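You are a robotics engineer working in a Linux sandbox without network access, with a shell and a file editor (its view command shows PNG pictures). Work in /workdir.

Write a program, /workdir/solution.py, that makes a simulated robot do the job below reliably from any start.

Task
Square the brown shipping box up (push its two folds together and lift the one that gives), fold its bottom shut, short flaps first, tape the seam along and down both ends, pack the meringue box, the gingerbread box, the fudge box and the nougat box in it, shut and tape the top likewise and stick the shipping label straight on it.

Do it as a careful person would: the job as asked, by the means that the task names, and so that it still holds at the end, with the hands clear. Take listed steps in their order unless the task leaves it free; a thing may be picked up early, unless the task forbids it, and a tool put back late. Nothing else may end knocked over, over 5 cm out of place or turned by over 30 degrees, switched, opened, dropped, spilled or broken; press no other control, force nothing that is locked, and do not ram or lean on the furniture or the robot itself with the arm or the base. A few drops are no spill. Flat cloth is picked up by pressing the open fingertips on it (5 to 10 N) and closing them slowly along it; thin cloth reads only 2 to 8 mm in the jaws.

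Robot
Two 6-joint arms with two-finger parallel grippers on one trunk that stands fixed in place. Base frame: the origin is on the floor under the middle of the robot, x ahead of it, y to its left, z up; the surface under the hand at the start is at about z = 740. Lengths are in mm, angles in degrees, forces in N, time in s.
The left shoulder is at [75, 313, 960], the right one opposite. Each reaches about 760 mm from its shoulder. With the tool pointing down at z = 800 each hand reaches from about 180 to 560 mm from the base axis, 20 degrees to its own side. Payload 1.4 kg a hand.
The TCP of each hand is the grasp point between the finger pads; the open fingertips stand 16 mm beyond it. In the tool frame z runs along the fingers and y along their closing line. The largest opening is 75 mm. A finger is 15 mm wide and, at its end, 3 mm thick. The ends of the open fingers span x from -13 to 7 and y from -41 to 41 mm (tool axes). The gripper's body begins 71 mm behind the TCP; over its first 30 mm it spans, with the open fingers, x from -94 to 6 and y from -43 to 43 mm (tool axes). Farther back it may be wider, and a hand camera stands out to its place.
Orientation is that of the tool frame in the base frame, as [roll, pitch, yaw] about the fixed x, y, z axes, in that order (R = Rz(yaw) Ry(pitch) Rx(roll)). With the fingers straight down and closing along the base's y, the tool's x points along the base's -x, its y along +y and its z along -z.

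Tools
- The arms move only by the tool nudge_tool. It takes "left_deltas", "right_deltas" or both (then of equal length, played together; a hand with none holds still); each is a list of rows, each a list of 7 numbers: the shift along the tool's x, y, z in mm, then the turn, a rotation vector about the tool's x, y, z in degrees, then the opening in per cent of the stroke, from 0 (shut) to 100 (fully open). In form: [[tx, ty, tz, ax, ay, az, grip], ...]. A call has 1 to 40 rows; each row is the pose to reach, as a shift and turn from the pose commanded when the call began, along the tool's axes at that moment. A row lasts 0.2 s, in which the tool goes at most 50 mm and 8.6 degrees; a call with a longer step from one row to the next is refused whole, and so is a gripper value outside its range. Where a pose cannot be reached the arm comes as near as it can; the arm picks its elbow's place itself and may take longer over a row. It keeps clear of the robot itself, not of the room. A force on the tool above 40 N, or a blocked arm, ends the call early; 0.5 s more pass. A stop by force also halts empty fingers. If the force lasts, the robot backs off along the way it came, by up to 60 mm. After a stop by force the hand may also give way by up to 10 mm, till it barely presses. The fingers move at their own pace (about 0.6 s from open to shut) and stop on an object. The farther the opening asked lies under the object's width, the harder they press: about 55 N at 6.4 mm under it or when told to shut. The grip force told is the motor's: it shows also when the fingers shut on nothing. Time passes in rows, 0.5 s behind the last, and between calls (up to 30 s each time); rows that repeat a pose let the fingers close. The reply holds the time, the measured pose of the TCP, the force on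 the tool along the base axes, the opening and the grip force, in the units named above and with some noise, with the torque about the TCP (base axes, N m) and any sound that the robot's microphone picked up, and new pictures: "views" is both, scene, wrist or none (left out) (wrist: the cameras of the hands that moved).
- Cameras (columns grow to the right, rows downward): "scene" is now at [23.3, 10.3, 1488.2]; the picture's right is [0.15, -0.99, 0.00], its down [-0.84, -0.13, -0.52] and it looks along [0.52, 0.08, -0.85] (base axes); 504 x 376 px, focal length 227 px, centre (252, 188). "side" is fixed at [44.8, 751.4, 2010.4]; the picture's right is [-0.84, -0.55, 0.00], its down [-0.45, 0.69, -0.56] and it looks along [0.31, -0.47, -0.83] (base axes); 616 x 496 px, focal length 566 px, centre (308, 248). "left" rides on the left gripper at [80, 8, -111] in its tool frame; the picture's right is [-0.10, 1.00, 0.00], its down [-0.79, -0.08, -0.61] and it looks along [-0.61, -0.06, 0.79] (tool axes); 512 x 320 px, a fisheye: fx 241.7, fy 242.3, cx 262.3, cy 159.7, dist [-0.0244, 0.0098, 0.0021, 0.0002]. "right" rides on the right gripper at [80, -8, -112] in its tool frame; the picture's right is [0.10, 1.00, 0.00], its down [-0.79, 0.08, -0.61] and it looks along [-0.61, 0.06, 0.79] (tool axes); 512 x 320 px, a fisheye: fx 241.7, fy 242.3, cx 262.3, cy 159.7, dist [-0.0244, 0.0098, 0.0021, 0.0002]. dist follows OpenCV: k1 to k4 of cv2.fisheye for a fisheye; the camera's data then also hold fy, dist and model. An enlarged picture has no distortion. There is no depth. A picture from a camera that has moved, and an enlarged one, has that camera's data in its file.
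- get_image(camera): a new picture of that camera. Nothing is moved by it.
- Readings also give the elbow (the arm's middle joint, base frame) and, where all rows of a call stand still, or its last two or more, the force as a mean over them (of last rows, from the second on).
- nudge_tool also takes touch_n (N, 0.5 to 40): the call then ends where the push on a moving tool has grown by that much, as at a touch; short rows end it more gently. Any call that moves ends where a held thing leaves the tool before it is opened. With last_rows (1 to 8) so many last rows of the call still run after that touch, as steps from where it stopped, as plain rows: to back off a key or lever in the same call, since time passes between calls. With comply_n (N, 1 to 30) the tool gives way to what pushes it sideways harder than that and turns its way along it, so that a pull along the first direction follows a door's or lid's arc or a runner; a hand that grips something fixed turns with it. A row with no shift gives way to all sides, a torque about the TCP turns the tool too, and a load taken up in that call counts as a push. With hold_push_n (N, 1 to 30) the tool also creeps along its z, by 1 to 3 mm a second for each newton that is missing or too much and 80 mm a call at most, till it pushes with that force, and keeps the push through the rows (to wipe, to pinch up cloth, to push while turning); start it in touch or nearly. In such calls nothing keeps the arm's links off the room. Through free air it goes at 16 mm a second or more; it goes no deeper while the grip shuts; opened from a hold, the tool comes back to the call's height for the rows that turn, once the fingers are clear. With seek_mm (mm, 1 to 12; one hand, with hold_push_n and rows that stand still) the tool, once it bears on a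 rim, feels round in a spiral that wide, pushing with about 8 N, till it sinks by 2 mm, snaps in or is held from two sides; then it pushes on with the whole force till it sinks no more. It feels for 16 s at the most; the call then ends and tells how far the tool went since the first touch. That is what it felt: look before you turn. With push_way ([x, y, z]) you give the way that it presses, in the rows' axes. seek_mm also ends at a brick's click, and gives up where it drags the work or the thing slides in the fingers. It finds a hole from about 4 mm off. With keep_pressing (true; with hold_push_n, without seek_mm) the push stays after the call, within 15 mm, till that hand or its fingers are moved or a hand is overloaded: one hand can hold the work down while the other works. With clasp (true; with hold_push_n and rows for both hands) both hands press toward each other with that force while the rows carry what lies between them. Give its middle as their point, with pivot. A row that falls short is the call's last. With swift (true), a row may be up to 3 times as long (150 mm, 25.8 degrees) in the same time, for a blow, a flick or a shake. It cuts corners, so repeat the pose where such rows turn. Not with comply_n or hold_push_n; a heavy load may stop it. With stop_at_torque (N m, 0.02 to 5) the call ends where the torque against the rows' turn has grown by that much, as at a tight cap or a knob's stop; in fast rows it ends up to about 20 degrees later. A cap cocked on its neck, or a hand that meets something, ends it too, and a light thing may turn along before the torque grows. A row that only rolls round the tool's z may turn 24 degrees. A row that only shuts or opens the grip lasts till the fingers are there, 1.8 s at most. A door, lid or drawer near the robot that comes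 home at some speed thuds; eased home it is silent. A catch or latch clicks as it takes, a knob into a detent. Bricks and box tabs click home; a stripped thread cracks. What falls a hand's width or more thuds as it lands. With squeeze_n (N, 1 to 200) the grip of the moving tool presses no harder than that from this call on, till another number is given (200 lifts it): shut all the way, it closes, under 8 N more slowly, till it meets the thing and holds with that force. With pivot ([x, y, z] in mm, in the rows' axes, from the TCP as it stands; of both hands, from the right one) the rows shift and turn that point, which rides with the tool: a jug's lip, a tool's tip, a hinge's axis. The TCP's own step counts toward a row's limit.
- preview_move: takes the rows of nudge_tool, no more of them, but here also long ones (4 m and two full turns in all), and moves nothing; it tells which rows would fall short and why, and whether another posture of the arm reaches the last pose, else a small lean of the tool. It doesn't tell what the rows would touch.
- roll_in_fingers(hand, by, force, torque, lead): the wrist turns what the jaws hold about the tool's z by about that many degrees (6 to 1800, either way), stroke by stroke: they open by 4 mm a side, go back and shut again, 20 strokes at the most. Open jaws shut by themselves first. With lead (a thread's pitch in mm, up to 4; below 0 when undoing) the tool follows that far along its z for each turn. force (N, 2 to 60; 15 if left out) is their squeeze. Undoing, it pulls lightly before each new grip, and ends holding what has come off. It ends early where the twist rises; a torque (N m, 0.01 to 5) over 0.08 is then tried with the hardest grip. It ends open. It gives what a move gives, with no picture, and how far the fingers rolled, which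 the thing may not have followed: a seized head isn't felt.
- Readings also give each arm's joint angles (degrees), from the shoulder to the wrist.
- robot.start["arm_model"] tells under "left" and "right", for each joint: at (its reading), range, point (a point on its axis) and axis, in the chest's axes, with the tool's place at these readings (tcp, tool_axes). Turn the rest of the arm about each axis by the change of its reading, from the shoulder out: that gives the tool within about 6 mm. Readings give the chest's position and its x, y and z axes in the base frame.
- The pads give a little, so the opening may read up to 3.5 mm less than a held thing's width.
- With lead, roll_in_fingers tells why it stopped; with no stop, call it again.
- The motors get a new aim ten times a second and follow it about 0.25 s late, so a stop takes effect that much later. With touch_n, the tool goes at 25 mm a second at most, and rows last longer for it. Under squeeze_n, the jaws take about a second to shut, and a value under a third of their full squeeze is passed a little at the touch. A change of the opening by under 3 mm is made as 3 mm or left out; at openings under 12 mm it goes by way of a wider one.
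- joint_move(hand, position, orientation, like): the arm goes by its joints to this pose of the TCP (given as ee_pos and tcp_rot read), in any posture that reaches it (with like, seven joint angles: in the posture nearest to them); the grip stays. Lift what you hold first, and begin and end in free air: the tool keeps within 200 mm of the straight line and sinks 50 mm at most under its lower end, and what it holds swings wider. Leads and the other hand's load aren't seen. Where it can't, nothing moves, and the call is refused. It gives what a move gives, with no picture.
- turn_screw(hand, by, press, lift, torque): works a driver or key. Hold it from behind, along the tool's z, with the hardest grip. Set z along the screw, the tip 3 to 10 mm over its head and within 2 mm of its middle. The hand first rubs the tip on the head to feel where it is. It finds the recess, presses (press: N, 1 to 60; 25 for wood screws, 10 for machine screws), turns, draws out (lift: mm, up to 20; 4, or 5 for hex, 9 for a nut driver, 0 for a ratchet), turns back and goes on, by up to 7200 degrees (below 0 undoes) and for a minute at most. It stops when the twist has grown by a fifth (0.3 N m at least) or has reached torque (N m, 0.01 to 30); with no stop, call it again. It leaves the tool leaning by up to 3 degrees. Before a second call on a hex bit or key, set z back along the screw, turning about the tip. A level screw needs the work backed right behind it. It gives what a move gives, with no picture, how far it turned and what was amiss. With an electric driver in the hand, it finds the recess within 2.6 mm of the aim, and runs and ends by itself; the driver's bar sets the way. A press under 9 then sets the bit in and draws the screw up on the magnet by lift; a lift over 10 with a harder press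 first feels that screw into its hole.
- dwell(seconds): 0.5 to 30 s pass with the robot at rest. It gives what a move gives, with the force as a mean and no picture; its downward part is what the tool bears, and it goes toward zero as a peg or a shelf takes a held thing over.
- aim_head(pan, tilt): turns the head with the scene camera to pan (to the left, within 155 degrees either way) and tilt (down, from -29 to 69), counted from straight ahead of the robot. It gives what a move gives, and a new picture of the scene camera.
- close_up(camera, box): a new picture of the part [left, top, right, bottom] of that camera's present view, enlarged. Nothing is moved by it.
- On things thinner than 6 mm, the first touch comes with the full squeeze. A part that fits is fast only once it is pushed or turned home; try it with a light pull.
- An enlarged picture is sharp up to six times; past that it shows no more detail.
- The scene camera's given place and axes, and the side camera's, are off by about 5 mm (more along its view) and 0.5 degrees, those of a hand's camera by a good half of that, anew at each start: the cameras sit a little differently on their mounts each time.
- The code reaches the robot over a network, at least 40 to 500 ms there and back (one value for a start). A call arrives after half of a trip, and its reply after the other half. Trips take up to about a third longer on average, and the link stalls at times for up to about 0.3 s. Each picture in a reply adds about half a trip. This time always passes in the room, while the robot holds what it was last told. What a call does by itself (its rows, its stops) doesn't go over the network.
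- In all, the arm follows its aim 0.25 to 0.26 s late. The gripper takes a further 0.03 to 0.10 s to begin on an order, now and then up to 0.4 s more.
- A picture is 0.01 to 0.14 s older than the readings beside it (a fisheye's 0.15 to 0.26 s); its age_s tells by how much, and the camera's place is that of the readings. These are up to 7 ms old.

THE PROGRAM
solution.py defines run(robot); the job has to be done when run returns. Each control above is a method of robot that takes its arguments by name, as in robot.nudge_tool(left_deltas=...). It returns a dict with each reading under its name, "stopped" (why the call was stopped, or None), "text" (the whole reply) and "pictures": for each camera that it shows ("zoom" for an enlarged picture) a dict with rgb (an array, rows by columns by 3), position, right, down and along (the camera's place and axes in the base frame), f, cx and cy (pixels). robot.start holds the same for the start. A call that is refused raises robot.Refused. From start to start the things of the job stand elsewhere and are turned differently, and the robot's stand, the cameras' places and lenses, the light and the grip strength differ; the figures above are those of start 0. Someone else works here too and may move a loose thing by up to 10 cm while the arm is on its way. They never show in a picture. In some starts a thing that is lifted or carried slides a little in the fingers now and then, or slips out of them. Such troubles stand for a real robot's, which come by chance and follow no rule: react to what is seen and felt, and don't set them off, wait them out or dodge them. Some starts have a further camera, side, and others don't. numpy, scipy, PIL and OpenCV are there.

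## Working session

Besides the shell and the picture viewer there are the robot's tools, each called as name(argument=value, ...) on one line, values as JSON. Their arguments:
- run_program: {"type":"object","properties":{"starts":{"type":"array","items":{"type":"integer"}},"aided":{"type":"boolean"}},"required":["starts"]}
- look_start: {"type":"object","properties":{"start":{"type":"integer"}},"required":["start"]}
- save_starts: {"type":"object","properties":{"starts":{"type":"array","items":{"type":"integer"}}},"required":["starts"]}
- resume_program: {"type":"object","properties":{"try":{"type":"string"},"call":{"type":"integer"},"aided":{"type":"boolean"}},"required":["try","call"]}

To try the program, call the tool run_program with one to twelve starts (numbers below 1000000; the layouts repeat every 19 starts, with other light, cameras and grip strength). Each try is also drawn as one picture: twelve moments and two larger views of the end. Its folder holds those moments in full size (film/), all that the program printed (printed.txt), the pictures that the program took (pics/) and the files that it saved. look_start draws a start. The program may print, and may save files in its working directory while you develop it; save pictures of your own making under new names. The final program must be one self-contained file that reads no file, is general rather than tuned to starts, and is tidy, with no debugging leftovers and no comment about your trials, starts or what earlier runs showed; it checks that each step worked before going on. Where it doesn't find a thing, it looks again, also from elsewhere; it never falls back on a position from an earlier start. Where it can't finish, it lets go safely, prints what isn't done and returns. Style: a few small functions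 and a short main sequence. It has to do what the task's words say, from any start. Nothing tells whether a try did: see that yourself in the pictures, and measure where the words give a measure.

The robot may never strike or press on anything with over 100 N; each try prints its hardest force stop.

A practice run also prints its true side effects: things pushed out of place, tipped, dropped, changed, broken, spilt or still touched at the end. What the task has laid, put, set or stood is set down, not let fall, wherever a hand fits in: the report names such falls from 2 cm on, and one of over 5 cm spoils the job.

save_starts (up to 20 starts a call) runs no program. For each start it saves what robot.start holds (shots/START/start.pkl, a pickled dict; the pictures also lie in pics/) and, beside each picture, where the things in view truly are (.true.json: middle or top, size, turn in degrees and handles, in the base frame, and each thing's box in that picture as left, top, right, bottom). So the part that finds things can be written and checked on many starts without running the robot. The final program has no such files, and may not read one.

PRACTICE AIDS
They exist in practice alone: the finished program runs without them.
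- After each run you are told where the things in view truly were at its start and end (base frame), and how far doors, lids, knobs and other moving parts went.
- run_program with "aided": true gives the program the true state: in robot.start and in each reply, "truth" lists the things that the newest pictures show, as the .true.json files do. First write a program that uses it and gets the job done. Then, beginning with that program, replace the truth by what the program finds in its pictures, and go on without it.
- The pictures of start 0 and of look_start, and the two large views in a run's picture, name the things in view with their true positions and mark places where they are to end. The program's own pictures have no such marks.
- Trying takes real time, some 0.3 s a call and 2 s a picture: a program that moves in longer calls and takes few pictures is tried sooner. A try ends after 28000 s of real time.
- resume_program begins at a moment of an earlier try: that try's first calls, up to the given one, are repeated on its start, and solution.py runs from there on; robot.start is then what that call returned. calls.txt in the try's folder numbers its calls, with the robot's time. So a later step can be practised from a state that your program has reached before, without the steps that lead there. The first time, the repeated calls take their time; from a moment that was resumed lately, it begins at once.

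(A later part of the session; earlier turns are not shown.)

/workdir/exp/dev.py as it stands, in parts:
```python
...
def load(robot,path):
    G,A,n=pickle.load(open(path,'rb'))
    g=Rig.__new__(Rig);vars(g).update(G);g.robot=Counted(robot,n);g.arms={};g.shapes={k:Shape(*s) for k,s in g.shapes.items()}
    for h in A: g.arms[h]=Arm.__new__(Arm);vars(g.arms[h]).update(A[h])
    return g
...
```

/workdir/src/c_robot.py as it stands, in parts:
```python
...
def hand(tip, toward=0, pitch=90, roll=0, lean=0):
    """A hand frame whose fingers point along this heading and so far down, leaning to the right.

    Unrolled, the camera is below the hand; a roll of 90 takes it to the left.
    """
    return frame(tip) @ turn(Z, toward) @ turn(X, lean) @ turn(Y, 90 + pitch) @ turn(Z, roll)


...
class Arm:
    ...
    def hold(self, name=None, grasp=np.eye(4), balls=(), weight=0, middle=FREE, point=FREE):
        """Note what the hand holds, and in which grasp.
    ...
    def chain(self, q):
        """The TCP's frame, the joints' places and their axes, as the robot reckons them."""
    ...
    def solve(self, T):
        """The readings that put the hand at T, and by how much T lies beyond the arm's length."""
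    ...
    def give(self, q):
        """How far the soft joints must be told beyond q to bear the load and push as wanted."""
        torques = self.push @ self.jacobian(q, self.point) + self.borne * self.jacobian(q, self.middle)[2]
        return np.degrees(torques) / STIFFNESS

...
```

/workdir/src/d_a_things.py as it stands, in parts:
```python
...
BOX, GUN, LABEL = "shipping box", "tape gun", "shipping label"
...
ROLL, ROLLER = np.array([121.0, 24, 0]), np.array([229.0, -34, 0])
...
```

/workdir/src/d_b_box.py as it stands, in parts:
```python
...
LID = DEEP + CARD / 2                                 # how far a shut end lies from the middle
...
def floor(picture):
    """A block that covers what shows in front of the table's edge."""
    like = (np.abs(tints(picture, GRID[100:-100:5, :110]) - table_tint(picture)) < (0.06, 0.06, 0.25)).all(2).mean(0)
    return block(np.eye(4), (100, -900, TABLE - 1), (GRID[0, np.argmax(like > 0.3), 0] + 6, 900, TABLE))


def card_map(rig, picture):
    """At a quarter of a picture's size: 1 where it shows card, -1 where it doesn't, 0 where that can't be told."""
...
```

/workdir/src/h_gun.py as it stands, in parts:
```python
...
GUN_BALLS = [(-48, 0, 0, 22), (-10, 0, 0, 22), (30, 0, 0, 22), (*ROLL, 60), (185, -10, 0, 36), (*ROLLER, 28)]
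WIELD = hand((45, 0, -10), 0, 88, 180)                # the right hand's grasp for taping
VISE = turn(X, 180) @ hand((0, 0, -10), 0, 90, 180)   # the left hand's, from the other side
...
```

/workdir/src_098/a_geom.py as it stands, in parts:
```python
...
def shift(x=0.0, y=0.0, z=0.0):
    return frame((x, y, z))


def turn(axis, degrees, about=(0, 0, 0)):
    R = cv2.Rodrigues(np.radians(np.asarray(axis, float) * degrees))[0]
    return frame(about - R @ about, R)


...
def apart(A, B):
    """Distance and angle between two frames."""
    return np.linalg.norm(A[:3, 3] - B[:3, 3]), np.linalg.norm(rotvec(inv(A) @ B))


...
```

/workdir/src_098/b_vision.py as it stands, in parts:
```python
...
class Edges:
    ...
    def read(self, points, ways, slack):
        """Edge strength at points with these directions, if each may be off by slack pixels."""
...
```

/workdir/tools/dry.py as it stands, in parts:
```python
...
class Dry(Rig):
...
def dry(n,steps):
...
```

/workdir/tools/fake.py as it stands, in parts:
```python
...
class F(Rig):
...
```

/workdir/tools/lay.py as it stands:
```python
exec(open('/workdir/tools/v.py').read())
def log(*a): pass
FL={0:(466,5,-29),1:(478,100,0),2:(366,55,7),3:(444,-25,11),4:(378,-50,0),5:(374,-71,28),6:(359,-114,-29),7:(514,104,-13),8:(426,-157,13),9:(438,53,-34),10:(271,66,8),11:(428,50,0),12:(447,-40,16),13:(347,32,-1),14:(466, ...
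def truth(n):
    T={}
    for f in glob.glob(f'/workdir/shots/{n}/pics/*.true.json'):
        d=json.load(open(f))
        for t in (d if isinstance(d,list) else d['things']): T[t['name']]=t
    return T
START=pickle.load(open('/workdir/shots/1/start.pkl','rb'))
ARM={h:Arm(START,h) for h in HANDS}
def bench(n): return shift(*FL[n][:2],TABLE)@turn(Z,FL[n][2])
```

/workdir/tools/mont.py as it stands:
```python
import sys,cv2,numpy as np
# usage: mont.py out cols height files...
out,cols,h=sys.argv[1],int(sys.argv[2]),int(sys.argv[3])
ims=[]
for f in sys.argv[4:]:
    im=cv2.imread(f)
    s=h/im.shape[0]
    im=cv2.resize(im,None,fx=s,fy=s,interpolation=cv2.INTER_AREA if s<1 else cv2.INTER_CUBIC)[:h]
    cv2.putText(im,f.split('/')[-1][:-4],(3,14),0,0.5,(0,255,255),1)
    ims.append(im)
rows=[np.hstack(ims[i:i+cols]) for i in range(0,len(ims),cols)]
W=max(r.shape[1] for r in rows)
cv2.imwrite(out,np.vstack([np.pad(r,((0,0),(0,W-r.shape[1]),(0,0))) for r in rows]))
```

```bash
cd /workdir && cat > /tmp/s6.py <<'EOF'
import sys;sys.argv=['x']
exec(open('/workdir/tools/dry.py').read())
g=RIG[0]=Dry(3)
for side,grasp,q,es in (('left',VISE,[30.4,-19.2,138.7,-32.,30.6,-88.6],[[0.8,-2.4,-3.1,-8.5,0.8,-3.4],[.4,-2.6,-3.1,-7.5,.9,-3.9]]),('right',WIELD,[27.3,-13.3,134.9,-36.5,31.5,-94.5],[[0.3,-2.6,-2.8,-5.7,-1.1,-4.]])):
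    a=g.arms[side];q=np.array(q);a.hold(GUN,grasp,GUN_BALLS,5.3,(100,8,0),ROLLER);a.borne=5.3
    d=a.give(q);print(side,d,apart(a.chain(q)[0],a.chain(q+d)[0]),[apart(a.chain(q)[0],a.chain(q+e)[0]) for e in es])
a=g.arms['left'];a.hold();a.borne=0
S=shift(442,-5,871)@turn(Z,67)
for nm,T,F in(('hold',S@hand((0,78,LID),-90,62),20),('down',S@hand((58,15,LID+2),-160,62,-60),20)):
    q=a.solve(T)[0];a.push=-F*Z;print(nm,a.give(q),apart(a.chain(q)[0],a.chain(q+a.give(q))[0]))
EOF
python3 /tmp/s6.py; sed -n 338,356p runs/111_start11/calls.txt; sed -n 153,175p runs/111_start3/log.txt | cut -c1-420; grep -n -A12 -m1 "STOP" runs/111_start25/log.txt | cut -c1-420;  grep -n -B4 "blocked; the commanded pose is now the measured one \[" runs/111_start25/log.txt | cut -c1-520
```

```text
left [ 0.  -1.7 -2.  -7.2  0.1 -3.6] (np.float64(53.56847256914139), np.float64(14.155346959083879)) [(np.float64(71.3455820913793), np.float64(16.99085543975461)), (np.float64(69.40729733816866), np.float64(16.662451934507708))]
right [ 0.  -1.6 -1.8 -6.2  0.2 -2.5] (np.float64(48.59350376805642), np.float64(11.86325926176427)) [(np.float64(62.24770906895811), np.float64(14.733529902889332))]
hold [ 0.   5.6  4.7  7.3 -1.4 -0. ] (np.float64(87.15070140976191), np.float64(17.66995049360718))
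down [ 0.   6.2  3.6 -0.   7.1 -1.7] (np.float64(73.83809377143923), np.float64(11.64784220913312))
338 773.6 s nudge_tool
339 774.8 s nudge_tool
340 777.4 s nudge_tool
341 778.6 s nudge_tool
342 780.6 s nudge_tool
343 781.6 s nudge_tool
344 783.2 s nudge_tool
345 784.3 s joint_move
346 785.3 s joint_move
347 785.6 s close_up
348 786.8 s nudge_tool
349 787.8 s nudge_tool
350 789.4 s nudge_tool
351 791.0 s nudge_tool
352 792.8 s nudge_tool
353 795.3 s nudge_tool
354 800.3 s nudge_tool
355 802.7 s nudge_tool
356 807.6 s nudge_tool
STOP stopped in row 1 (right hand): the arm was blocked; the commanded pose is now the measured one [] [(array([ 31.7, -16. , 138.6, -31.1,  31.6, -90. ]), array([-0.4,  0.7,  0.1, -1.1, -0.3, -0.3]), [0.5, 0.6, -0.4]), (array([ 27.3, -13.3, 134.9, -36.5,  31.5, -94.5]), array([ 0.3, -2.6, -2.8, -5.7, -1.1, -4. ]), [-0.6, -0.9, 0.5])]
anchor refused
anchor refused
MISS tape stopped in row 1 (right hand): the arm was blocked; the commanded pose is now the measured one
== None withdraw call 494 t=1007 22:01 cpu 68
   gun [ 333.4   -2.4 1132.6] [ 563.3   -8.2 1105.9] box [443.8 -11.8 871. ] [{'centre': [422.0, -11.0, 1152.0], 'yaw': -1.0, 'tilt': 90, 'handles': [[329.0, -9.0, 1133.0]]}]
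#495 miss! | bw=91 fbf=40 lbf=88 lw=89 rbf=85 rw=89 | in [440.0, -20.0, 916.0] -24.0 | tips [ 319.    -9.9 1132.8] [ 378.6    6.5 1134. ] | F [0 1 0] [-1 -1  0]
STOP stopped in row 1 (right hand): the arm was blocked; the commanded pose is now the measured one [] [(array([ 27.2, -13.3, 134.7, -36. ,  31.9, -93.9]), array([ 0.1, -1.6, -1.9, -6.7,  0. , -3.2]), [-1.0, -1.1, 0.1])]
anchor refused
MISS withdraw stopped in row 1 (right hand): the arm was blocked; the commanded pose is now the measured one
   gun [ 333.8   -2.9 1130.8] [ 563.1   -9.2 1099.5] box [443.8 -11.8 871. ] [{'centre': [422.0, -11.0, 1149.0], 'yaw': -1.0, 'tilt': 90, 'handles': [[329.0, -9.0, 1132.0]]}]
#499 miss! | bw=91 fbf=40 lbf=88 lw=89 rbf=85 rw=89 | in [440.0, -20.0, 916.0] -24.0 | tips [ 318.1  -10.5 1131.8] [ 379.1    5.9 1131.3] | F [1 0 0] [-1 -1  0]
STOP stopped in row 1 (right hand): the arm was blocked; the commanded pose is now the measured one [] [(array([ 27.1, -13.3, 134.8, -35.6,  31.9, -93.2]), array([-0.1, -1.7, -1.8, -6.7, -0. , -3.3]), [-0.6, -0.2, 0.4])]
anchor refused
MISS withdraw stopped in row 1 (right hand): the arm was blocked; the commanded pose is now the measured one
   gun [ 333.6   -2.4 1129.1] [ 562.1   -8.3 1092.9] box [443.8 -11.8 871. ] [{'centre': [422.0, -11.0, 1146.0], 'yaw': -1.0, 'tilt': 90, 'handles': [[329.0, -9.0, 1131.0]]}]
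#503 miss! | bw=91 fbf=40 lbf=88 lw=89 rbf=85 rw=89 | in [440.0, -20.0, 916.0] -24.0 | tips [ 318.1  -10.5 1131. ] [ 378.8    6.5 1128.6] | F [0 0 0] [-1  0  0]
STOP stopped in row 1 (right hand): the arm was blocked; the commanded pose is now the measured one [] [(array([ 27.2, -13.2, 134.8, -35.2,  31.9, -92.4]), array([ 0.1, -1.6, -1.8, -6.7, -0. , -3.1]), [-0.5, 0.2, 0.6])]
anchor refused
MISS withdraw stopped in row 1 (right hand): the arm was blocked; the commanded pose is now the measured one
   gun [ 334.    -2.8 1128. ] [ 562.    -9.3 1088. ] box [443.8 -11.8 871. ] [{'centre': [423.0, -11.0, 1144.0], 'yaw': -1.0, 'tilt': 90, 'handles': [[329.0, -9.0, 1130.0]]}]
#507 miss! | bw=91 fbf=40 lbf=88 lw=89 rbf=85 rw=89 | in [440.0, -20.0, 916.0] -24.0 | tips [ 318.1  -10.5 1130.2] [ 379.3    6.  1126.7] | F [ 0 -1  0] [0 0 1]
STOP stopped in row 1 (right hand): the arm was blocked; the commanded pose is now the measured one [] [(array([ 27.1, -13.2, 134.8, -34.8,  31.9, -91.8]), array([ 0. , -1.6, -1.8, -6.7, -0.1, -3.2]), [-0.4, -0.3, -0.6])]
198:STOP stopped in row 2 (left hand): the force on the tool passed its limit at 43 N (the readings are from after the stop); the commanded pose is now the measured one [] [(array([ 38.2,   8.4, 145.4,  10.4,  87.4, -13.2]), array([  0.3,   7.5,   3.7, -11.2,   1. ,   0.5]), [-1.0, 2.7, 9.1])]
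199-MISS pack stopped in row 2 (left hand): the force on the tool passed its limit at 43 N (the readings are from after the stop); the commanded pose is now the measured one
200-== None withdraw call 651 t=1244 22:09 cpu 81
201-#652 miss! | bbf=90 bw=91 fbf=90 rbf=90 rw=89 | in [410.0, -44.0, 748.0] 105.0 | tips [259.3 153.7 780.8] [ 261.1 -483.7 1002.8] | F [0 0 3] [0 0 0]
202-search (0, 0, 0, 0) [407.8 -49.3 792.5] 15.1 0.49 0.83 (0, 0, 0, 0):1.49
203-flaps (0, 0, 0, 0) [407.9 -49.3 792.5] 15.1 0.49
204-easiest 8 -45 7.1
205-found meringue box [244.8 133.8 740. ] -59.6 0.68
206-easiest 54 [78, -10, 0] 8.7
207-confirm meringue box [-5.8 -0.5] 0.86 [-5.7 -0.4] 0.87
208-easiest 0 0 0.0
209-confirm shipping box [0.2 0.3] 0.47 [0.2 0.4] 0.47
210-MISS pack something is in the way of the left hand
341-[81. 12. 50.  0. 11.] [79.9  2.8  9.1] trim [-1.8 -5.7 -0. ] 16 1 L [ 361.1 -392.9  153.2] [-0. -0. -3.] [-4. -5.  0.]
342-[93.  12.  48.1  0.  11. ] [91.8  2.2  8.1] trim [-1.8 -5.7 -0. ] 16 1 L [ 361.4 -393.4  154. ] [-1.  1. -4.] [-2.  1.  7.]
343-bear {'left': array([ 0.7,  4.5, -7.9])}
344-[105.  12.  47.   0.  11.] [104.1   2.2   8. ] trim [-1.8 -5.7 -0. ] 17 1 L [ 15.4 -64.6  -6.1] [-4. -1. 16.] [-3. -0.  6.]
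345:STOP stopped in row 4 (right hand): the arm was blocked; the commanded pose is now the measured one [] [(array([ 67. , -12.8, 157.1, -55. ,  90.5, -49.5]), array([ 1.9, -3.1, -2.4, -9. ,  1.3, -4.4]), [0.2, 0.2, 0.1])]
```

```bash
cd /workdir && sed -n '/^== 4/,$p' runs/111_start16/log.txt | cut -c1-250 | head -24; ls runs/111_start16/s; echo; sed -n '/^== 5/,$p' runs/111_start19/log.txt | cut -c1-230 | head -75
```

```text
== 4 stand_up call 174 t=342 21:50 cpu 28
search 96 [ 489.2 -210.   740. ] -5.0 0.49 0.87 96:1.49 90:1.48 84:1.36
easiest 0 -5 0.0
confirm shipping box [ 2.5 -0.2] 0.5 [ 2.5 -0.2] 0.51
MISS stand_up something is in the way of the left hand
== None withdraw call 185 t=370 21:50 cpu 31
#186 miss! | bw=88 lw=92 rw=92 | in [521.0, -125.0, 880.0] -95.0 | tips [512.  -86.5 990.7] [ 255.6 -491.3  998.7] | F [-1 -1  2] [ 2 -1  1]
search 84 [499.2 -64.2 740. ] -35.6 0.09 0.79 84:1.09 0:0.98 90:0.98
search 90 [454.    3.8 740. ] -55.8 0.25 0.89 90:1.25 96:1.24 84:1.18
search 96 [442.8  -8.1 740. ] -49.3 0.21 0.86 96:1.21 90:1.18 84:1.16
MISS stand_up the box can't be made out
== None withdraw call 193 t=383 21:51 cpu 36
#194 miss! |  | in [485.0, 60.0, 875.0] -138.0 | tips [253.4 475.9 996.5] [ 254.9 -491.4  998.3] | F [ 2  0 -3] [3 0 2]
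search 84 [498.8 -63.9 740. ] -35.5 0.09 0.79 84:1.09 0:1.00 90:0.98
search 96 [446.2   6.6 740. ] -60.0 0.26 0.87 96:1.26 90:1.24 84:1.17
search 96 [443.2  -8.1 740. ] -49.2 0.2 0.86 96:1.20 90:1.18 84:1.16
MISS stand_up the box can't be made out
== None withdraw call 197 t=383 21:51 cpu 41
#198 miss! |  | in [485.0, 60.0, 875.0] -138.0 | tips [253.4 475.9 996.5] [ 254.9 -491.4  998.3] | F [ 2  0 -3] [3 0 2]
search 84 [499.2 -64.3 740. ] -35.3 0.09 0.79 84:1.09 90:1.03 0:0.98
search 90 [453.8 -24.  740. ] -48.0 0.22 0.88 90:1.22 84:1.17 96:1.12
search 96 [442.8  -7.2 740. ] -49.6 0.21 0.85 96:1.17 84:1.17 90:1.16
MISS stand_up the box can't be made out
== None withdraw call 201 t=383 21:51 cpu 47
0091.png
0132.png
0171.png
0186.png
0194.png
0198.png
0202.png

== 5 fold_short call 202 t=381 21:49 cpu 35
search (0, 0, 0, 81) [419.3 -15.3 871. ] 13.8 0.44 0.85 (0, 0, 0, 81):1.44 (0, 0, 0, 0):1.43 (0, 81, 0, 81):1.35
flaps (0, 0, 3, 87) [418.3 -16.3 871. ] 16.4 0.49
easiest 0 -5 0.0
confirm shipping box [0.1 0.4] 0.49 [-0.   0.5] 0.49
#226 held! | bw=91 lbf=105 lw=89 rbf=130 | in [414.0, -26.0, 917.0] -77.0 | tips [399.7  28.6 904.8] [427.1 -78.3 876.7] | F [ 1 -8 16] [-1  4  4]
search (0, 81, 0, 81) [420.1 -17.6 871. ] 12.0 0.47 0.9 (0, 81, 0, 81):1.47 (0, 81, 0, 0):1.42 (0, 0, 0, 81):1.36
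flaps (0, 78, 3, 66) [420.4 -17.3 871. ] 11.9 0.53
MISS fold_short the short flaps don't stay in
== None withdraw call 231 t=447 21:51 cpu 45
#232 miss! | rbf=79 rw=88 | in [414.0, -27.0, 916.0] -77.0 | tips [268.4 481.5 997.7] [ 270.1 -470.7  995.8] | F [-2 -2  0] [ 6 -3  3]
search (0, 81, 0, 81) [418.7 -16.5 871. ] 12.9 0.46 0.9 (0, 81, 0, 81):1.46 (0, 81, 0, 0):1.42 (0, 0, 0, 81):1.37
flaps (0, 75, 6, 66) [421.1 -17.1 871. ] 11.8 0.48
easiest 0 -5 0.0
confirm shipping box [-2.3  1.7] 0.5 [-2.1  1.4] 0.5
#252 held! | bw=92 lbf=134 lw=88 rbf=134 | in [413.0, -30.0, 916.0] -76.0 | tips [399.4  43.5 881.2] [426.7 -86.9 872.7] | F [ 2 -4  7] [1 4 7]
search (0, 81, 0, 81) [418.5 -21.2 871. ] 12.4 0.45 0.9 (0, 81, 0, 81):1.45 (0, 81, 0, 0):1.40 (0, 0, 0, 81):1.36
flaps (0, 84, 3, 90) [418.7 -20.6 871. ] 12.5 0.5
== 6 fold_long call 257 t=507 21:52 cpu 54
search (0, 81, 0, 81) [417.1 -21.2 871. ] 12.1 0.47 0.9 (0, 81, 0, 81):1.47 (0, 86, 48, 86):1.27 (44, 88, 52, 88):1.16
flaps (0, 81, 3, 90) [418.9 -20.2 871. ] 12.2 0.48
easiest 0 -5 0.0
confirm shipping box [-1.8 -1. ] 0.51 [-2. -1.] 0.51
#284 bent! 74 | bbf=76 bw=92 lbf=93 lw=88 rbf=93 | in [417.0, -29.0, 916.0] -77.0 | tips [431.3  68.1 933.9] [400.5 -22.4 916.1] | F [3 0 6] [-2 -1  3]
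search (0, 86, 48, 86) [425.1 -20.1 871. ] 12.2 0.44 0.88 (0, 86, 48, 86):1.44 (0, 81, 0, 81):1.07
flaps (0, 86, 39, 86) [425.6 -20.3 871. ] 12.2 0.47
easiest 0 -5 0.0
#305 moved! | bbf=42 bw=92 lbf=84 lw=88 rbf=88 | in [404.0, -14.0, 917.0] -74.0 | tips [319.5  -2.6 972.8] [ 266.8 -467.4  993.2] | F [ 6 -5  5] [0 1 1]
search (0, 86, 48, 86) [411.   -3.2 871. ] 15.3 0.42 0.85 (0, 86, 48, 86):1.42 (0, 81, 0, 81):1.11
flaps (-3, 86, 45, 86) [411.6  -3.4 871. ] 15.1 0.47
easiest 0 -5 0.0
easiest 0 [-10, 0, 63] 0.0
#335 flat! | bbf=90 bw=92 fbf=-3 lbf=90 lw=88 rbf=90 | in [408.0, -12.0, 916.0] -74.0 | tips [307.1  56.1 974.9] [434.1 -10.2 922.6] | F [0 0 0] [ 6  2 11]
#340 bent! 78 | bbf=90 btf=3 bw=91 fbf=79 lbf=90 lw=89 rbf=90 | in [411.0, -11.0, 916.0] -74.0 | tips [358.   70.8 931.1] [436.6  -7.8 922.3] | F [ 1  0 10] [4 1 9]
easiest 0 -5 0.0
#350 moved! | bbf=53 bw=92 fbf=48 lbf=88 lw=88 rbf=88 rw=88 | in [440.0, -14.0, 917.0] -21.0 | tips [348.5 -14.5 959.4] [ 418.7  -13.3 1039.2] | F [2 0 5] [ 1  0 -4]
search (44, 88, 52, 88) [445.2  -6.6 871. ] 69.4 0.56 0.86 (44, 88, 52, 88):1.56 (0, 86, 48, 86):1.36
flaps (45, 88, 51, 88) [445.1  -6.6 871. ] 69.2 0.55
== 7 tape call 356 t=732 21:56 cpu 65
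search (44, 88, 52, 88) [444.9  -6.4 871. ] 69.4 0.57 0.86 (44, 88, 52, 88):1.57 (90, 90, 90, 90):1.39
flaps (45, 88, 51, 88) [444.9  -6.7 871. ] 69.3 0.57
easiest 0 -5 0.0
found tape gun [ 483.2 -204.1  769. ] -7.0 0.6
easiest 0  0.0
confirm tape gun [ 3.2 -1. ] 0.68 [ 3.2 -1.2] 0.68
see gun right [-0.2  0.4 -0.2] [-0.  -0.6  1.4] 0.8
see gun right [-1.   2.7  0.5] [0. 0. 2.] 0.81
see gun left [-8.5  1.4 -0.4] [-0.   0.3 -4.1] 0.76
see gun right [ 4.9  2.1 -1.8] [ 0.   0.3 -0.7] 0.79
confirm shipping box [ 3.1 -0. ] 0.52 [ 3.3 -0.1] 0.52
   gun [ 647.7  -83.3 1174.4] [597.7 -60.6 949.4] box [444.9  -6.7 871. ] [{'centre': [650.0, -97.0, 1083.0], 'yaw': 150.0, 'tilt': 91, 'handles': [[641.0, -95.0, 1178.0]]}]
#436 shut! -0.0 | bbf=90 bw=92 fbf=90 lbf=90 lw=88 rbf=90 | in [439.0, -14.0, 916.0] -21.0 | tips [365.7  21.6 923.5] [ 647.3  -73.8 1134.5] | F [-1 -1 24] [-10   0  -8]
search (90, 90, 90, 90) [381.2   7.3 871. ] 69.5 0.23 0.66 (90, 90, 90, 90):1.23
search (90, 90, 90, 90) [385.1  18.2 871. ] 70.5 0.34 0.73 (90, 90, 90, 90):1.34
search (90, 90, 90, 90) [381.5   7.3 871. ] 69.2 0.24 0.62 (90, 90, 90, 90):1.24
MISS tape the box can't be made out
== None withdraw call 440 t=864 21:59 cpu 71
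   gun [ 648.   -83.3 1173.4] [597.7 -60.6 948.5] box [444.9  -6.7 871. ] [{'centre': [650.0, -97.0, 1083.0], 'yaw': 150.0, 'tilt': 91, 'handles': [[641.0, -95.0, 1178.0]]}]
#441 miss! | bbf=90 bw=92 fbf=90 lbf=90 lw=88 rbf=90 | in [439.0, -14.0, 916.0] -21.0 | tips [367.7  20.5 927.4] [ 647.6  -73.8 1133.5] | F [ 0 -1 19] [-11  -1  -8]
search (44, 88, 52, 88) [445.3  -6.4 871. ] 70.8 0.5 0.86 (44, 88, 52, 88):1.50 (90, 90, 90, 90):1.41
flaps (57, 88, 54, 88) [444.9  -6.4 871. ] 70.3 0.57
easiest 0 -5 0.0
see gun right [0.9 3.  1.8] [ 0.  -0.  -1.1] 0.8
confirm shipping box [1.6 1. ] 0.51 [1.3 1.1] 0.51
   gun [ 649.3  -79.9 1173.5] [599.4 -58.1 948.5] box [444.9  -6.4 871. ] [{'centre': [652.0, -92.0, 1083.0], 'yaw': 151.0, 'tilt': 91, 'handles': [[643.0, -90.0, 1178.0]]}]
#465 shut! -1.2 | bbf=90 bw=92 fbf=90 lbf=90 lw=88 rbf=90 | in [439.0, -14.0, 916.0] -20.0 | tips [364.1  15.8 922.3] [ 649.5  -68.8 1134.5] | F [-1  0 26] [-14  -1  -9]
search (90, 90, 90, 90) [383.   18.8 871. ] 71.3 0.2 0.72 (90, 90, 90, 90):1.20
search (90, 90, 90, 90) [249.3 -17.6 871. ] 106.1 0.1 0.41 (90, 90, 90, 90):1.10
search (90, 90, 90, 90) [289.2  26.9 871. ] 89.2 0.16 0.42 (90, 90, 90, 90):1.16
MISS tape the box can't be made out
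== None withdraw call 469 t=916 22:00 cpu 75
   gun [ 649.3  -79.9 1173.5] [599.  -58.  948.6] box [444.9  -6.4 871. ] [{'centre': [652.0, -92.0, 1083.0], 'yaw': 151.0, 'tilt': 91, 'handles': [[643.0, -90.0, 1178.0]]}]
#470 miss! | bbf=90 bw=92 fbf=90 lbf=90 lw=88 rbf=90 | in [439.0, -14.0, 916.0] -20.0 | tips [366.2  15.1 924.2] [ 649.4  -68.8 1134.5] | F [-4  2 23] [-15   0  -8]
STOP None ["left hand out of reach, approached as far as the arm can: row 1 (row 1: the arm can't take that pose from this posture; short by 0.0 mm and 4.0 degrees)"] [(array([ 48.2,  17.9,  94.6,  40.6, 104.5,  24.4]), array([ 0.
MISS withdraw an arm can't get there
```

```bash
cd /workdir && ls runs/111_start19/pics | tail -32 | tr '\n' ' '; python3 tools/mont.py view/a.png 4 380 runs/111_start16/s/0171.png runs/111_start16/s/0186.png runs/111_start16/s/0194.png runs/111_start19/s/0436.png $(ls runs/111_start19/pics/*.png | grep -E "/4(37|38|66|67)")
```

```text
554_zoom.json 554_zoom.png 555_zoom.json 555_zoom.png 556_zoom.json 556_zoom.png 564_zoom.json 564_zoom.png 567_zoom.json 567_zoom.png 572_zoom.json 572_zoom.png 579_zoom.json 579_zoom.png 581_zoom.json 581_zoom.png 582_zoom.json 582_zoom.png 583_zoom.json 583_zoom.png 584_zoom.json 584_zoom.png 594_zoom.json 594_zoom.png 598_zoom.json 598_zoom.png 623_zoom.json 623_zoom.png 642_zoom.json 642_zoom.png 657_zoom.json 657_zoom.png 
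```

View /workdir/view/a.png

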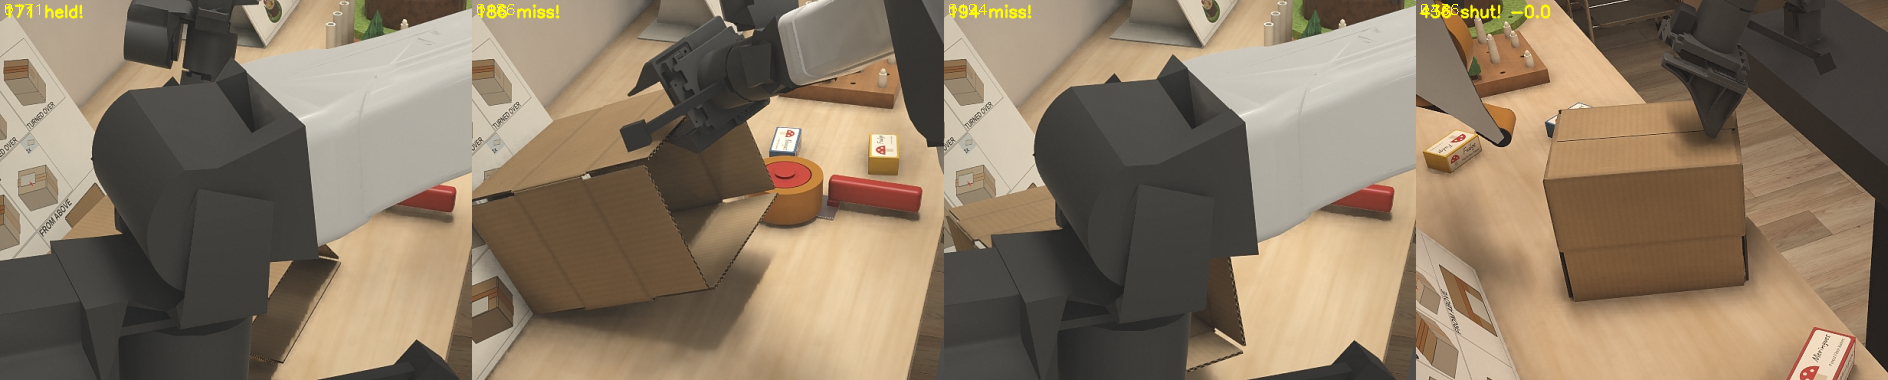

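```bash
cd /workdir && ls runs/111_start19/pics/*.png | sed 's/.*\///; s/_zoom.png//' | tr '\n' ' '; echo; grep close_up runs/111_start19/calls.txt | awk '{print $1}' | tr '\n' ' '; echo; grep -h -A2 "shut!" runs/111_start*/log.txt | grep -E "search|flaps" | cut -c1-80
```

```text
000_left.png 000_right.png 000_scene.png 000_side.png 004_scene.png 005 006 007 008 009 010 011 016 021 025 029 032 036 039 043 046 050 057 061 065 069 072 076 079 083 086 090 093 101 112 117 118 125 160 166 173 188 202 205 206 211 226 232 238 239 245 264 270 271 272 278 293 298 299 303 327 336 349 355 381 386 397 403 404 405 410 425 429 453 471 478 486 488 489 490 491 500 503 508 517 519 520 521 522 527 535 538 543 551 553 554 555 556 564 567 572 579 581 582 583 584 594 598 623 642 657 
5 6 7 8 9 10 11 15 18 21 24 27 30 33 36 39 42 47 50 53 56 59 62 65 68 71 74 76 82 91 95 96 102 133 138 144 158 169 172 173 177 191 197 202 203 208 226 231 232 233 238 252 257 258 262 284 292 305 310 335 340 350 356 357 358 362 377 381 404 421 428 436 438 439 440 441 449 452 457 465 467 468 469 470 475 483 486 491 498 500 501 502 503 511 514 519 525 527 528 529 530 540 544 568 587 601 
search (90, 90, 90, 90) [437.7  21.1 871. ] 66.5 0.51 0.92 (90, 90, 90, 90):1.51
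flaps (90, 90, 90, 90) [441.6  19.1 871. ] 66.6 0.52
search (90, 90, 90, 90) [443.4  -0.2 871. ] 66.6 0.5 0.96 (90, 90, 90, 90):1.50
flaps (90, 90, 90, 90) [443.5  -0.3 871. ] 66.5 0.5
search (90, 90, 90, 90) [438.   -2.9 871. ] 66.2 0.51 0.98 (90, 90, 90, 90):1.51
flaps (90, 90, 90, 90) [440.9  -4.5 871. ] 66.4 0.53
search (90, 90, 90, 90) [435.1  -6.1 871. ] 59.8 0.43 0.95 (90, 90, 90, 90):1.43
flaps (90, 90, 90, 90) [434.9  -5.9 871. ] 59.9 0.43
search (90, 90, 90, 90) [431.7 -12.9 871. ] 59.9 0.46 0.96 (90, 90, 90, 90):1.46
flaps (90, 90, 90, 90) [431.8 -13.3 871. ] 59.8 0.46
search (90, 90, 90, 90) [444.7   1.3 871. ] 65.3 0.46 0.93 (90, 90, 90, 90):1.46
flaps (90, 90, 90, 90) [447.   -0.1 871. ] 65.6 0.47
search (90, 90, 90, 90) [436.8   3.2 871. ] 61.5 0.51 0.93 (90, 90, 90, 90):1.51
flaps (90, 90, 90, 90) [436.9   3.2 871. ] 61.5 0.52
search (90, 90, 90, 90) [438.9 -15.2 792.5] 63.1 0.57 0.9 (90, 90, 90, 90):1.57
flaps (90, 90, 90, 90) [438.7 -15.2 792.5] 63.1 0.57
search (90, 90, 90, 90) [381.2   7.3 871. ] 69.5 0.23 0.66 (90, 90, 90, 90):1.23
search (90, 90, 90, 90) [385.1  18.2 871. ] 70.5 0.34 0.73 (90, 90, 90, 90):1.34
search (90, 90, 90, 90) [383.   18.8 871. ] 71.3 0.2 0.72 (90, 90, 90, 90):1.20
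search (90, 90, 90, 90) [249.3 -17.6 871. ] 106.1 0.1 0.41 (90, 90, 90, 90):1.10
search (90, 90, 90, 90) [384.4  16.  871. ] 71.8 0.23 0.71 (90, 90, 90, 90):1.23
search (90, 90, 90, 90) [257.5 -29.2 871. ] 103.3 0.11 0.3 (90, 90, 90, 90):1.11
search (90, 90, 90, 90) [381.9  14.7 871. ] 72.8 0.25 0.66 (90, 90, 90, 90):1.25
search (90, 90, 90, 90) [243.5 -18.  871. ] 109.5 0.12 0.42 (90, 90, 90, 90):1.1
search (90, 90, 90, 90) [444.2 -46.1 871. ] 65.5 0.51 0.89 (90, 90, 90, 90):1.51
flaps (90, 90, 90, 90) [444.5 -46.1 871. ] 65.4 0.52
search (90, 90, 90, 90) [440.9 -39.8 792.5] 66.7 0.61 0.83 (90, 90, 90, 90):1.61
flaps (90, 90, 90, 90) [441.2 -39.9 792.5] 66.7 0.59
search (90, 90, 90, 90) [442.  -39.3 792.5] 66.4 0.57 0.8 (90, 90, 90, 90):1.57
flaps (90, 90, 90, 90) [442.  -39.3 792.5] 66.4 0.56
search (90, 90, 90, 90) [439.6 -33.6 871. ] 66.5 0.5 0.91 (90, 90, 90, 90):1.50
flaps (90, 90, 90, 90) [442.  -34.8 871. ] 66.6 0.53
search (90, 90, 90, 90) [443.4   4.5 871. ] 67.5 0.52 0.92 (90, 90, 90, 90):1.52
flaps (90, 90, 90, 90) [443.4   4.4 871. ] 67.6 0.52
search (90, 90, 90, 90) [441.7  -3.2 871. ] 66.4 0.54 0.94 (90, 90, 90, 90):1.54
flaps (90, 90, 90, 90) [441.5  -3.2 871. ] 66.4 0.54
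search (90, 90, 90, 90) [438.2 -13.3 792.5] 65.7 0.59 0.89 (90, 90, 90, 90):1.59
flaps (90, 90, 90, 90) [438.1 -13.  792.5] 65.6 0.59
search (90, 90, 90, 90) [443.8  -1.8 871. ] 67.4 0.5 0.93 (90, 90, 90, 90):1.50
flaps (90, 90, 90, 90) [443.5  -1.7 871. ] 67.4 0.5
search (90, 90, 90, 90) [446.5   1.4 871. ] 67.2 0.49 0.93 (90, 90, 90, 90):1.49
flaps (90, 90, 90, 90) [446.3   1.5 871. ] 67.2 0.49
```

```bash
cd /workdir && cat > tools/pic.py <<'EOF'
import glob
def picof(run,call):
    """the picture file of a close_up call"""
    d='/workdir/runs/'+run
    calls=[int(l.split()[0]) for l in open(d+'/calls.txt') if 'close_up' in l]
    return sorted(glob.glob(d+'/pics/*_zoom.png'),key=lambda f:int(f.split('/')[-1].split('_')[0]))[calls.index(call)]
if __name__=='__main__':
    import sys;print(*(picof(sys.argv[1],int(c)) for c in sys.argv[2:]))
EOF
python3 tools/mont.py view/a.png 4 420 $(python3 tools/pic.py 111_start19 438 439 449 91); cat tools/fake.py | head -40; sed -n 1,94p src/b_vision.py
```

```text
exec(open('/workdir/tools/lay.py').read())
def log(*a): print('   ',*a)
class F(Rig):
    def __init__(s,cam,pics):
        s.robot=type('R',(),{'start':START});Rig.__init__(s,s.robot);s.camera=cam;s.pics=list(pics)
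        for a in s.arms.values(): a.read=PARKED.copy()
    def look(s,*a): return s.pics.pop(0) if len(s.pics)>1 else s.pics[0]

# ---------------------------------------------------------------- pictures

def project(picture, points):
    d = (points - picture["position"]) @ np.array([picture[k] for k in ("right", "down", "along")]).T
    return picture["f"] * d[..., :2] / d[..., 2:] + (picture["cx"], picture["cy"])


def moved(T, picture):
    """The picture with its camera's place and axes carried along by T."""
    axes = {k: T[:3, :3] @ picture[k] for k in ("right", "down", "along")}
    return {**picture, **axes, "position": at(T, picture["position"])}


def tints(picture, grid):
    """The logarithms of red/green, blue/green and brightness at a grid of points; NaN outside the picture."""
    light = np.log(picture["rgb"] + np.float32(8))
    tint = np.dstack([light[..., 0] - light[..., 1], light[..., 2] - light[..., 1], light.mean(2)])
    return cv2.remap(tint, project(picture, grid).astype(np.float32), None, cv2.INTER_LINEAR, borderValue=[np.nan] * 3)


def scale(picture, point):
    """Pixels to the millimetre at a point."""
    return picture["f"] / ((point - picture["position"]) @ picture["along"])


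def hidden(picture, points, blocks):
    """Which points lie behind one of the blocks."""
    covered = np.zeros(len(points), bool)
    for T, half in blocks:
        start = at(inv(T), points)
        way = unit(at(inv(T), picture["position"]) - start) + 1e-9
        ends = np.array([(-half - start) / way, (half - start) / way])
        covered |= ends.max(0).min(1) > np.maximum(ends.min(0).max(1), 0) + 0.3
    return covered


def block_edges(blocks, shortest=10):
    lines = []
    for T, half in blocks:
        for i in np.flatnonzero(2 * half > shortest):
            for signs in ((1, 1), (1, -1), (-1, 1), (-1, -1)):
                lines.append(at(T, [np.insert(signs, i, end) * half for end in (-1, 1)]))
    return lines


def outline(corners):
    return list(zip(corners, np.roll(corners, 1, 0)))


def dotted(lines, spacing=9):
    """Points along lines, and the lines' directions there."""
    points, ways = [], []
    for a, b in lines:
        n = max(1, int(np.linalg.norm(b - a) / spacing))
        points += [a + (b - a) * (i + 0.5) / n for i in range(n)]
        ways += [unit(b - a)] * n
    return np.array(points), np.array(ways)


class Edges:
    """How strongly a picture shows an edge, for each pixel and each of 12 directions."""

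    def __init__(self, picture):
        self.picture, self.widened = picture, {}
        light = np.log(cv2.GaussianBlur(picture["rgb"].astype(np.float32), (0, 0), 0.8) + 12)
        warmth = 2.5 * cv2.GaussianBlur(light[..., 0] - light[..., 2], (0, 0), 0.8)
        down, right = np.gradient(np.dstack([light.mean(2), warmth]), axis=(0, 1))
        self.maps = []
        for angle in np.arange(12) * 15:
            across, along = down * cos(angle) - right * sin(angle), down * sin(angle) + right * cos(angle)
            step = np.maximum(np.abs(across) - np.abs(along), 0).max(2) ** 2
            self.maps.append((step / (step + 0.04 ** 2)).astype(np.float32))

    def read(self, points, ways, slack):
        """Edge strength at points with these directions, if each may be off by slack pixels."""
        if slack not in self.widened:
            square = np.ones((2 * slack + 1,) * 2)
            self.widened[slack] = np.pad([cv2.GaussianBlur(cv2.dilate(m, square), (0, 0), 0.5 + slack / 2)
                                          for m in self.maps], ((0, 0), (1, 1), (1, 1)))
        maps, pixels = self.widened[slack], project(self.picture, points)
        d = project(self.picture, points + ways) - pixels
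        direction = np.rint(np.arctan2(d[..., 1], d[..., 0]) * 12 / np.pi).astype(int) % 12
        u, v = (np.clip(pixels[..., i] + 1.5, 0, maps.shape[2 - i] - 1).astype(int) for i in (0, 1))
        return maps[direction, v, u]


def shown(edges, lines, blocks, slack=2):
    """How well these lines show (0 to 1), as far as the blocks don't hide them."""
    points, ways = dotted(lines, 4)
    seen = ~hidden(edges.picture, points, blocks)
    return edges.read(points, ways, int(slack * scale(edges.picture, points[0])))[seen].sum() / (seen.sum() + 5)
```

View /workdir/view/a.png

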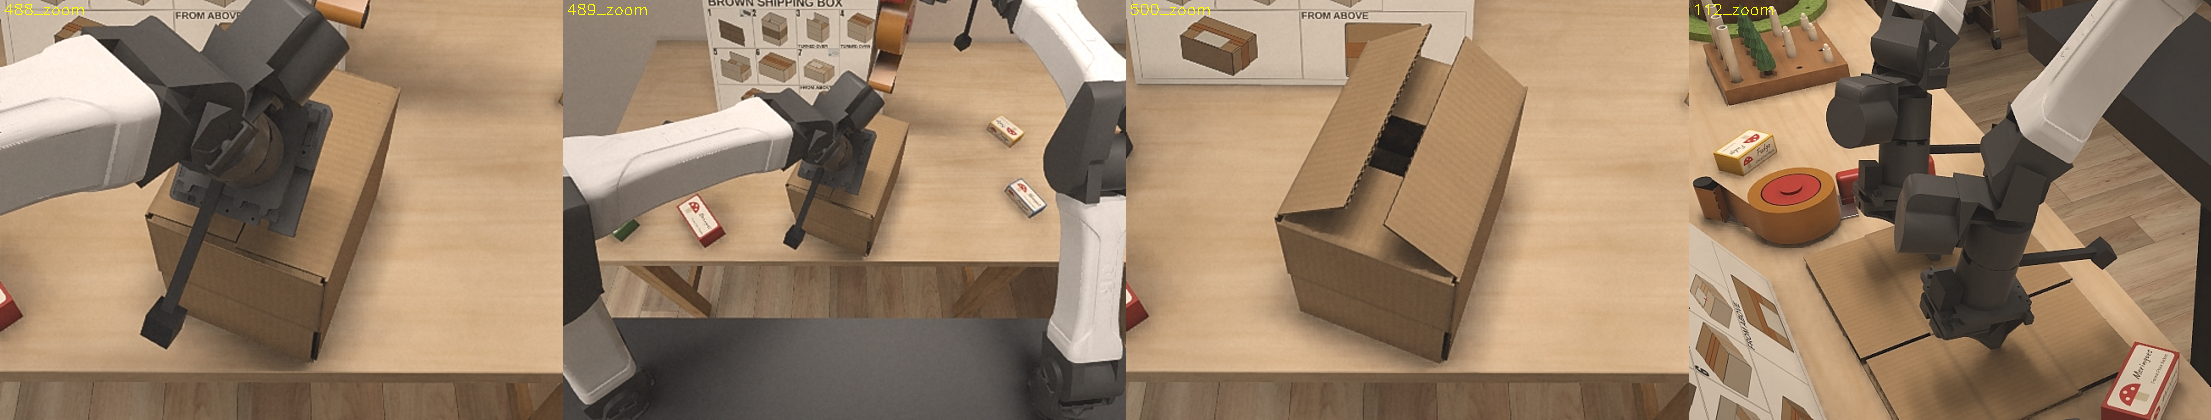

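```bash
cd /workdir && cat > /tmp/v1.py <<'EOF'
exec(open('/workdir/tools/fake.py').read());exec(open('/workdir/tools/pic.py').read().split("if __name__")[0])
import json
def lp(f):
    j=json.load(open(f[:-4]+'.json'));j=j.get('camera',j) if isinstance(j.get('camera'),dict) else j
    p={k:np.array(v) if isinstance(v,list) else v for k,v in j.items()};p['rgb']=cv2.imread(f)[:,:,::-1].copy();return p
cam=lp('/workdir/runs/111_start19/pics/004_scene.png');p=lp(picof('111_start19',438));print(p.keys())
g=F(cam,[p]);c=card_map(g,p);print(floor(cam))
cv2.imwrite('/workdir/view/a.png',np.hstack([p['rgb'][:,:,::-1],cv2.resize(np.uint8(127+127*np.dstack([c]*3)),p['rgb'].shape[1::-1])]))
EOF
python3 /tmp/v1.py; grep -n -B14 -A2 "MISS tape the roller" runs/111_start36/log.txt | cut -c1-200 | tail -56;  grep -n -B8 "MISS tape the roller" runs/111_start29/log.txt | cut -c1-200
```

```text
dict_keys(['position', 'right', 'down', 'along', 'f', 'cx', 'cy', 'age_s', 'rgb'])
(array([[  1. ,   0. ,   0. , 156. ],
       [  0. ,   1. ,   0. ,   0. ],
       [  0. ,   0. ,   1. , 739.5],
       [  0. ,   0. ,   0. ,   1. ]]), array([ 56. , 900. ,   0.5]))
155-#475 mid! | bbf=90 bw=90 fbf=90 lbf=90 lw=90 rbf=90 | in [443.0, -8.0, 916.0] -23.0 | tips [367.   24.3 922.4] [ 474.6   -8.7 1122. ] | F [-3 -1 18] [8 0 6]
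156-[-27.   12.   74.2   0.   11. ] [-20.4   2.5  13. ] trim [-0.2 -2.3 -0. ] 8 0 L [ 349.2 -370.2   74.4] [-4. -5.  3.] [-6. -3.  4.]
157-[-15.   12.   70.8   0.   11. ] [-6.5  3.2 13.7] trim [-0.7 -3.  -0. ] 9 0 L [ 349.2 -370.2   74.4] [-3. -5.  3.] [-7. -5.  3.]
158-[-3.  12.  67.9  0.  11. ] [ 4.4  3.1 13.2] trim [-1.4 -4.1 -0. ] 10 0 L [ 349.3 -370.2   74.4] [-3. -5.  3.] [-6. -4.  3.]
159-[ 9. 12. 65.  0. 11.] [16.3  3.7 13.2] trim [-2.1 -5.1 -0. ] 10 0 L [ 349.3 -370.2   74.4] [-3. -4.  2.] [-6. -5.  3.]
160-[21. 12. 62.  0. 11.] [29.   3.6 14.1] trim [-2.5 -5.5 -0. ] 11 0 L [ 349.3 -370.2   74.4] [-3. -5.  2.] [-5. -5.  2.]
161-[33.  12.  59.1  0.  11. ] [44.   4.7 14. ] trim [-2.7 -5.4 -0. ] 11 0 L [ 349.5 -369.8   74.4] [-3. -5.  2.] [-5. -5.  2.]
162-[45.  12.  56.2  0.  11. ] [55.9  7.7 13.9] trim [-2.9 -5.2 -0. ] 11 0 L [ 349.5 -369.8   74.4] [-3. -4.  3.] [-4. -4.  2.]
163-[57.  12.  53.9  0.  11. ] [70.1  7.7 14.1] trim [-3.  -5.2 -0. ] 12 0 L [ 349.5 -369.8   74.4] [-2. -6.  3.] [-5. -6.  2.]
164-[69. 12. 52.  0. 11.] [80.5  9.5 14.9] trim [-3.2 -5.1 -0. ] 13 0 L [ 349.5 -369.8   74.4] [-4. -4.  2.] [-3. -6.  3.]
165-[81. 12. 50.  0. 11.] [94.5 10.2 14.7] trim [-3.2 -5.1 -0. ] 13 0 L [ 349.5 -369.8   74.4] [-2. -4.  2.] [-4. -6.  3.]
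166-[93.  12.  48.1  0.  11. ] [106.6  10.8  14.4] trim [-3.3 -5.  -0. ] 14 0 L [ 350.  -369.6   74. ] [-2. -4.  2.] [-2. -5.  2.]
167-bear {'left': array([-0.1,  1.6, -4.1])}
168-[105.  12.  47.   0.  11.] [129.4  31.6 -17.9] trim [-3.3 -5.  -0. ] 14 0 L [ 14.9 -61.   -1.2] [-6. -1. 16.] [-3.  0. -0.]
169:MISS tape the roller has left its track
170-== None withdraw call 498 t=932 22:01 cpu 65
171-   gun [ 223.5   80.1 1110.7] [311.9  18.9 905.6] box [443.5  -1.7 871. ] [{'centre': [281.0, 45.0, 1044.0], 'yaw': -32.0, 'tilt': 83, 'handles': [[219.0, 80.0, 1108.0]]}]
--
209-[-27.   12.   74.2   0.   11. ] [-18.7   3.4  11.7] trim [-0.2 -2.3 -0. ] 8 0 L [ 351.1 -364.8   74.3] [-3. -5.  2.] [-6. -4.  4.]
210-[-15.   12.   70.8   0.   11. ] [-7.1  4.  11.6] trim [-0.8 -3.3 -0. ] 9 0 L [ 351.3 -364.3   74.3] [-2. -5.  3.] [-7. -4.  4.]
211-[-3.  12.  67.9  0.  11. ] [ 5.3  4.2 12.4] trim [-1.6 -4.5 -0. ] 10 0 L [ 351.3 -364.3   74.3] [-2. -4.  4.] [-6. -5.  2.]
212-[ 9. 12. 65.  0. 11.] [16.9  2.7 12.9] trim [-2.3 -5.6 -0. ] 10 0 L [ 351.7 -364.5   74.3] [-3. -5.  2.] [-6. -6.  1.]
213-[21. 12. 62.  0. 11.] [29.   3.9 12.9] trim [-2.5 -5.5 -0. ] 10 0 L [ 351.7 -364.5   74.3] [-4. -5.  3.] [-6. -6.  1.]
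214-[33.  12.  59.1  0.  11. ] [42.6  5.7 12.7] trim [-2.7 -5.4 -0. ] 10 0 L [ 351.6 -364.1   73.9] [-4. -4.  3.] [-4. -6.  1.]
215-[45.  12.  56.2  0.  11. ] [56.6  8.  12.9] trim [-2.9 -5.3 -0. ] 10 0 L [ 351.6 -364.1   73.9] [-3. -4.  3.] [-5. -5.  3.]
216-[57.  12.  53.9  0.  11. ] [70.1  9.3 12.9] trim [-3.  -5.2 -0. ] 10 0 L [ 351.8 -363.7   73.9] [-3. -3.  3.] [-4. -6.  3.]
217-[69. 12. 52.  0. 11.] [80.5 10.3 13.5] trim [-3.1 -5.1 -0. ] 10 0 L [ 351.8 -363.7   73.9] [-4. -4.  3.] [-3. -6.  2.]
218-[81. 12. 50.  0. 11.] [93.8 11.3 13.1] trim [-3.1 -5.1 -0. ] 10 0 L [ 351.8 -363.6   74.3] [-3. -5.  2.] [-3. -7.  2.]
219-  #576 heard: snap
220-[93.  12.  48.1  0.  11. ] [108.4  11.3  13.5] trim [-3.2 -5.1 -0. ] 10 1 L [ 352.  -363.2   73.9] [-2. -4.  0.] [-3. -7.  2.]
221-bear {'left': array([-0.9,  3.8, -3.4])}
222-[105.  12.  47.   0.  11.] [128.4  28.  -12.7] trim [-3.3 -5.  -0. ] 11 1 L [ 16.9 -63.7  -0.7] [-7. -0. 15.] [-2.  0. -0.]
223:MISS tape the roller has left its track
224-== None withdraw call 587 t=1079 22:05 cpu 70
225-   gun [ 226.1   87.3 1114.4] [317.1  25.4 910.8] box [446.3   1.5 871. ] [{'centre': [283.0, 52.0, 1052.0], 'yaw': -32.0, 'tilt': 83, 'handles': [[220.0, 87.0, 1115.0]]}]
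154-[-97.3  21.   97. ] [-106.3   -2.1   23.8] trim [0. 0. 0.] 3 0 L [82.5 26.4  5.8] [ 0.  0. 14.] [ 2.  2. -6.]
155-[-97.3  12.   97.    0.    2. ] [-105.6   -2.4   19.6] trim [1.7 1.3 0. ] 3 0 L [82.5 26.4  5.8] [ 1. -0. 14.] [-11.  -3.   4.]
156-[-97.3  12.   97.    0.    6. ] [-102.4    3.4    5.6] trim [ 3.2  1.2 -0. ] 3 0 L [87.2 25.2  5.8] [ 1. -1. 13.] [-5.  0.  3.]
157-[-97.3  12.   97.    0.   11. ] [-100.4    3.7    1. ] trim [ 4.2 -2.1 -0. ] 3 0 L [88.1 25.   5.5] [ 1. -0. 14.] [-4.  4.  4.]
158-[-87.   12.   93.2   0.   11. ] [-99.8   2.4   1.4] trim [ 4.2 -2.1 -0. ] 3 0 L [88.1 25.   5.5] [ 1. -0. 15.] [-15.  -2.   4.]
159-[-75.   12.   89.4   0.   11. ] [-95.5   0.4   0.2] trim [ 4.9 -2.7  0. ] 3 0 L [88.4 25.7  5.5] [ 2. -1. 14.] [-16.  -2.   4.]
160-[-63.   12.   85.6   0.   11. ] [-91.8   0.8  -0.5] trim [ 5.4 -2.6  0. ] 3 0 L [88.8 25.6  5.4] [ 2. -1. 15.] [-17.  -3.   3.]
161-[-51.   12.   81.8   0.   11. ] [-88.1   5.5  -1.4] trim [ 5.6 -2.2  0. ] 3 0 L [91.2 26.   4.8] [ 2.  0. 16.] [-18.  -3.   2.]
162:MISS tape the roller has left its track
```

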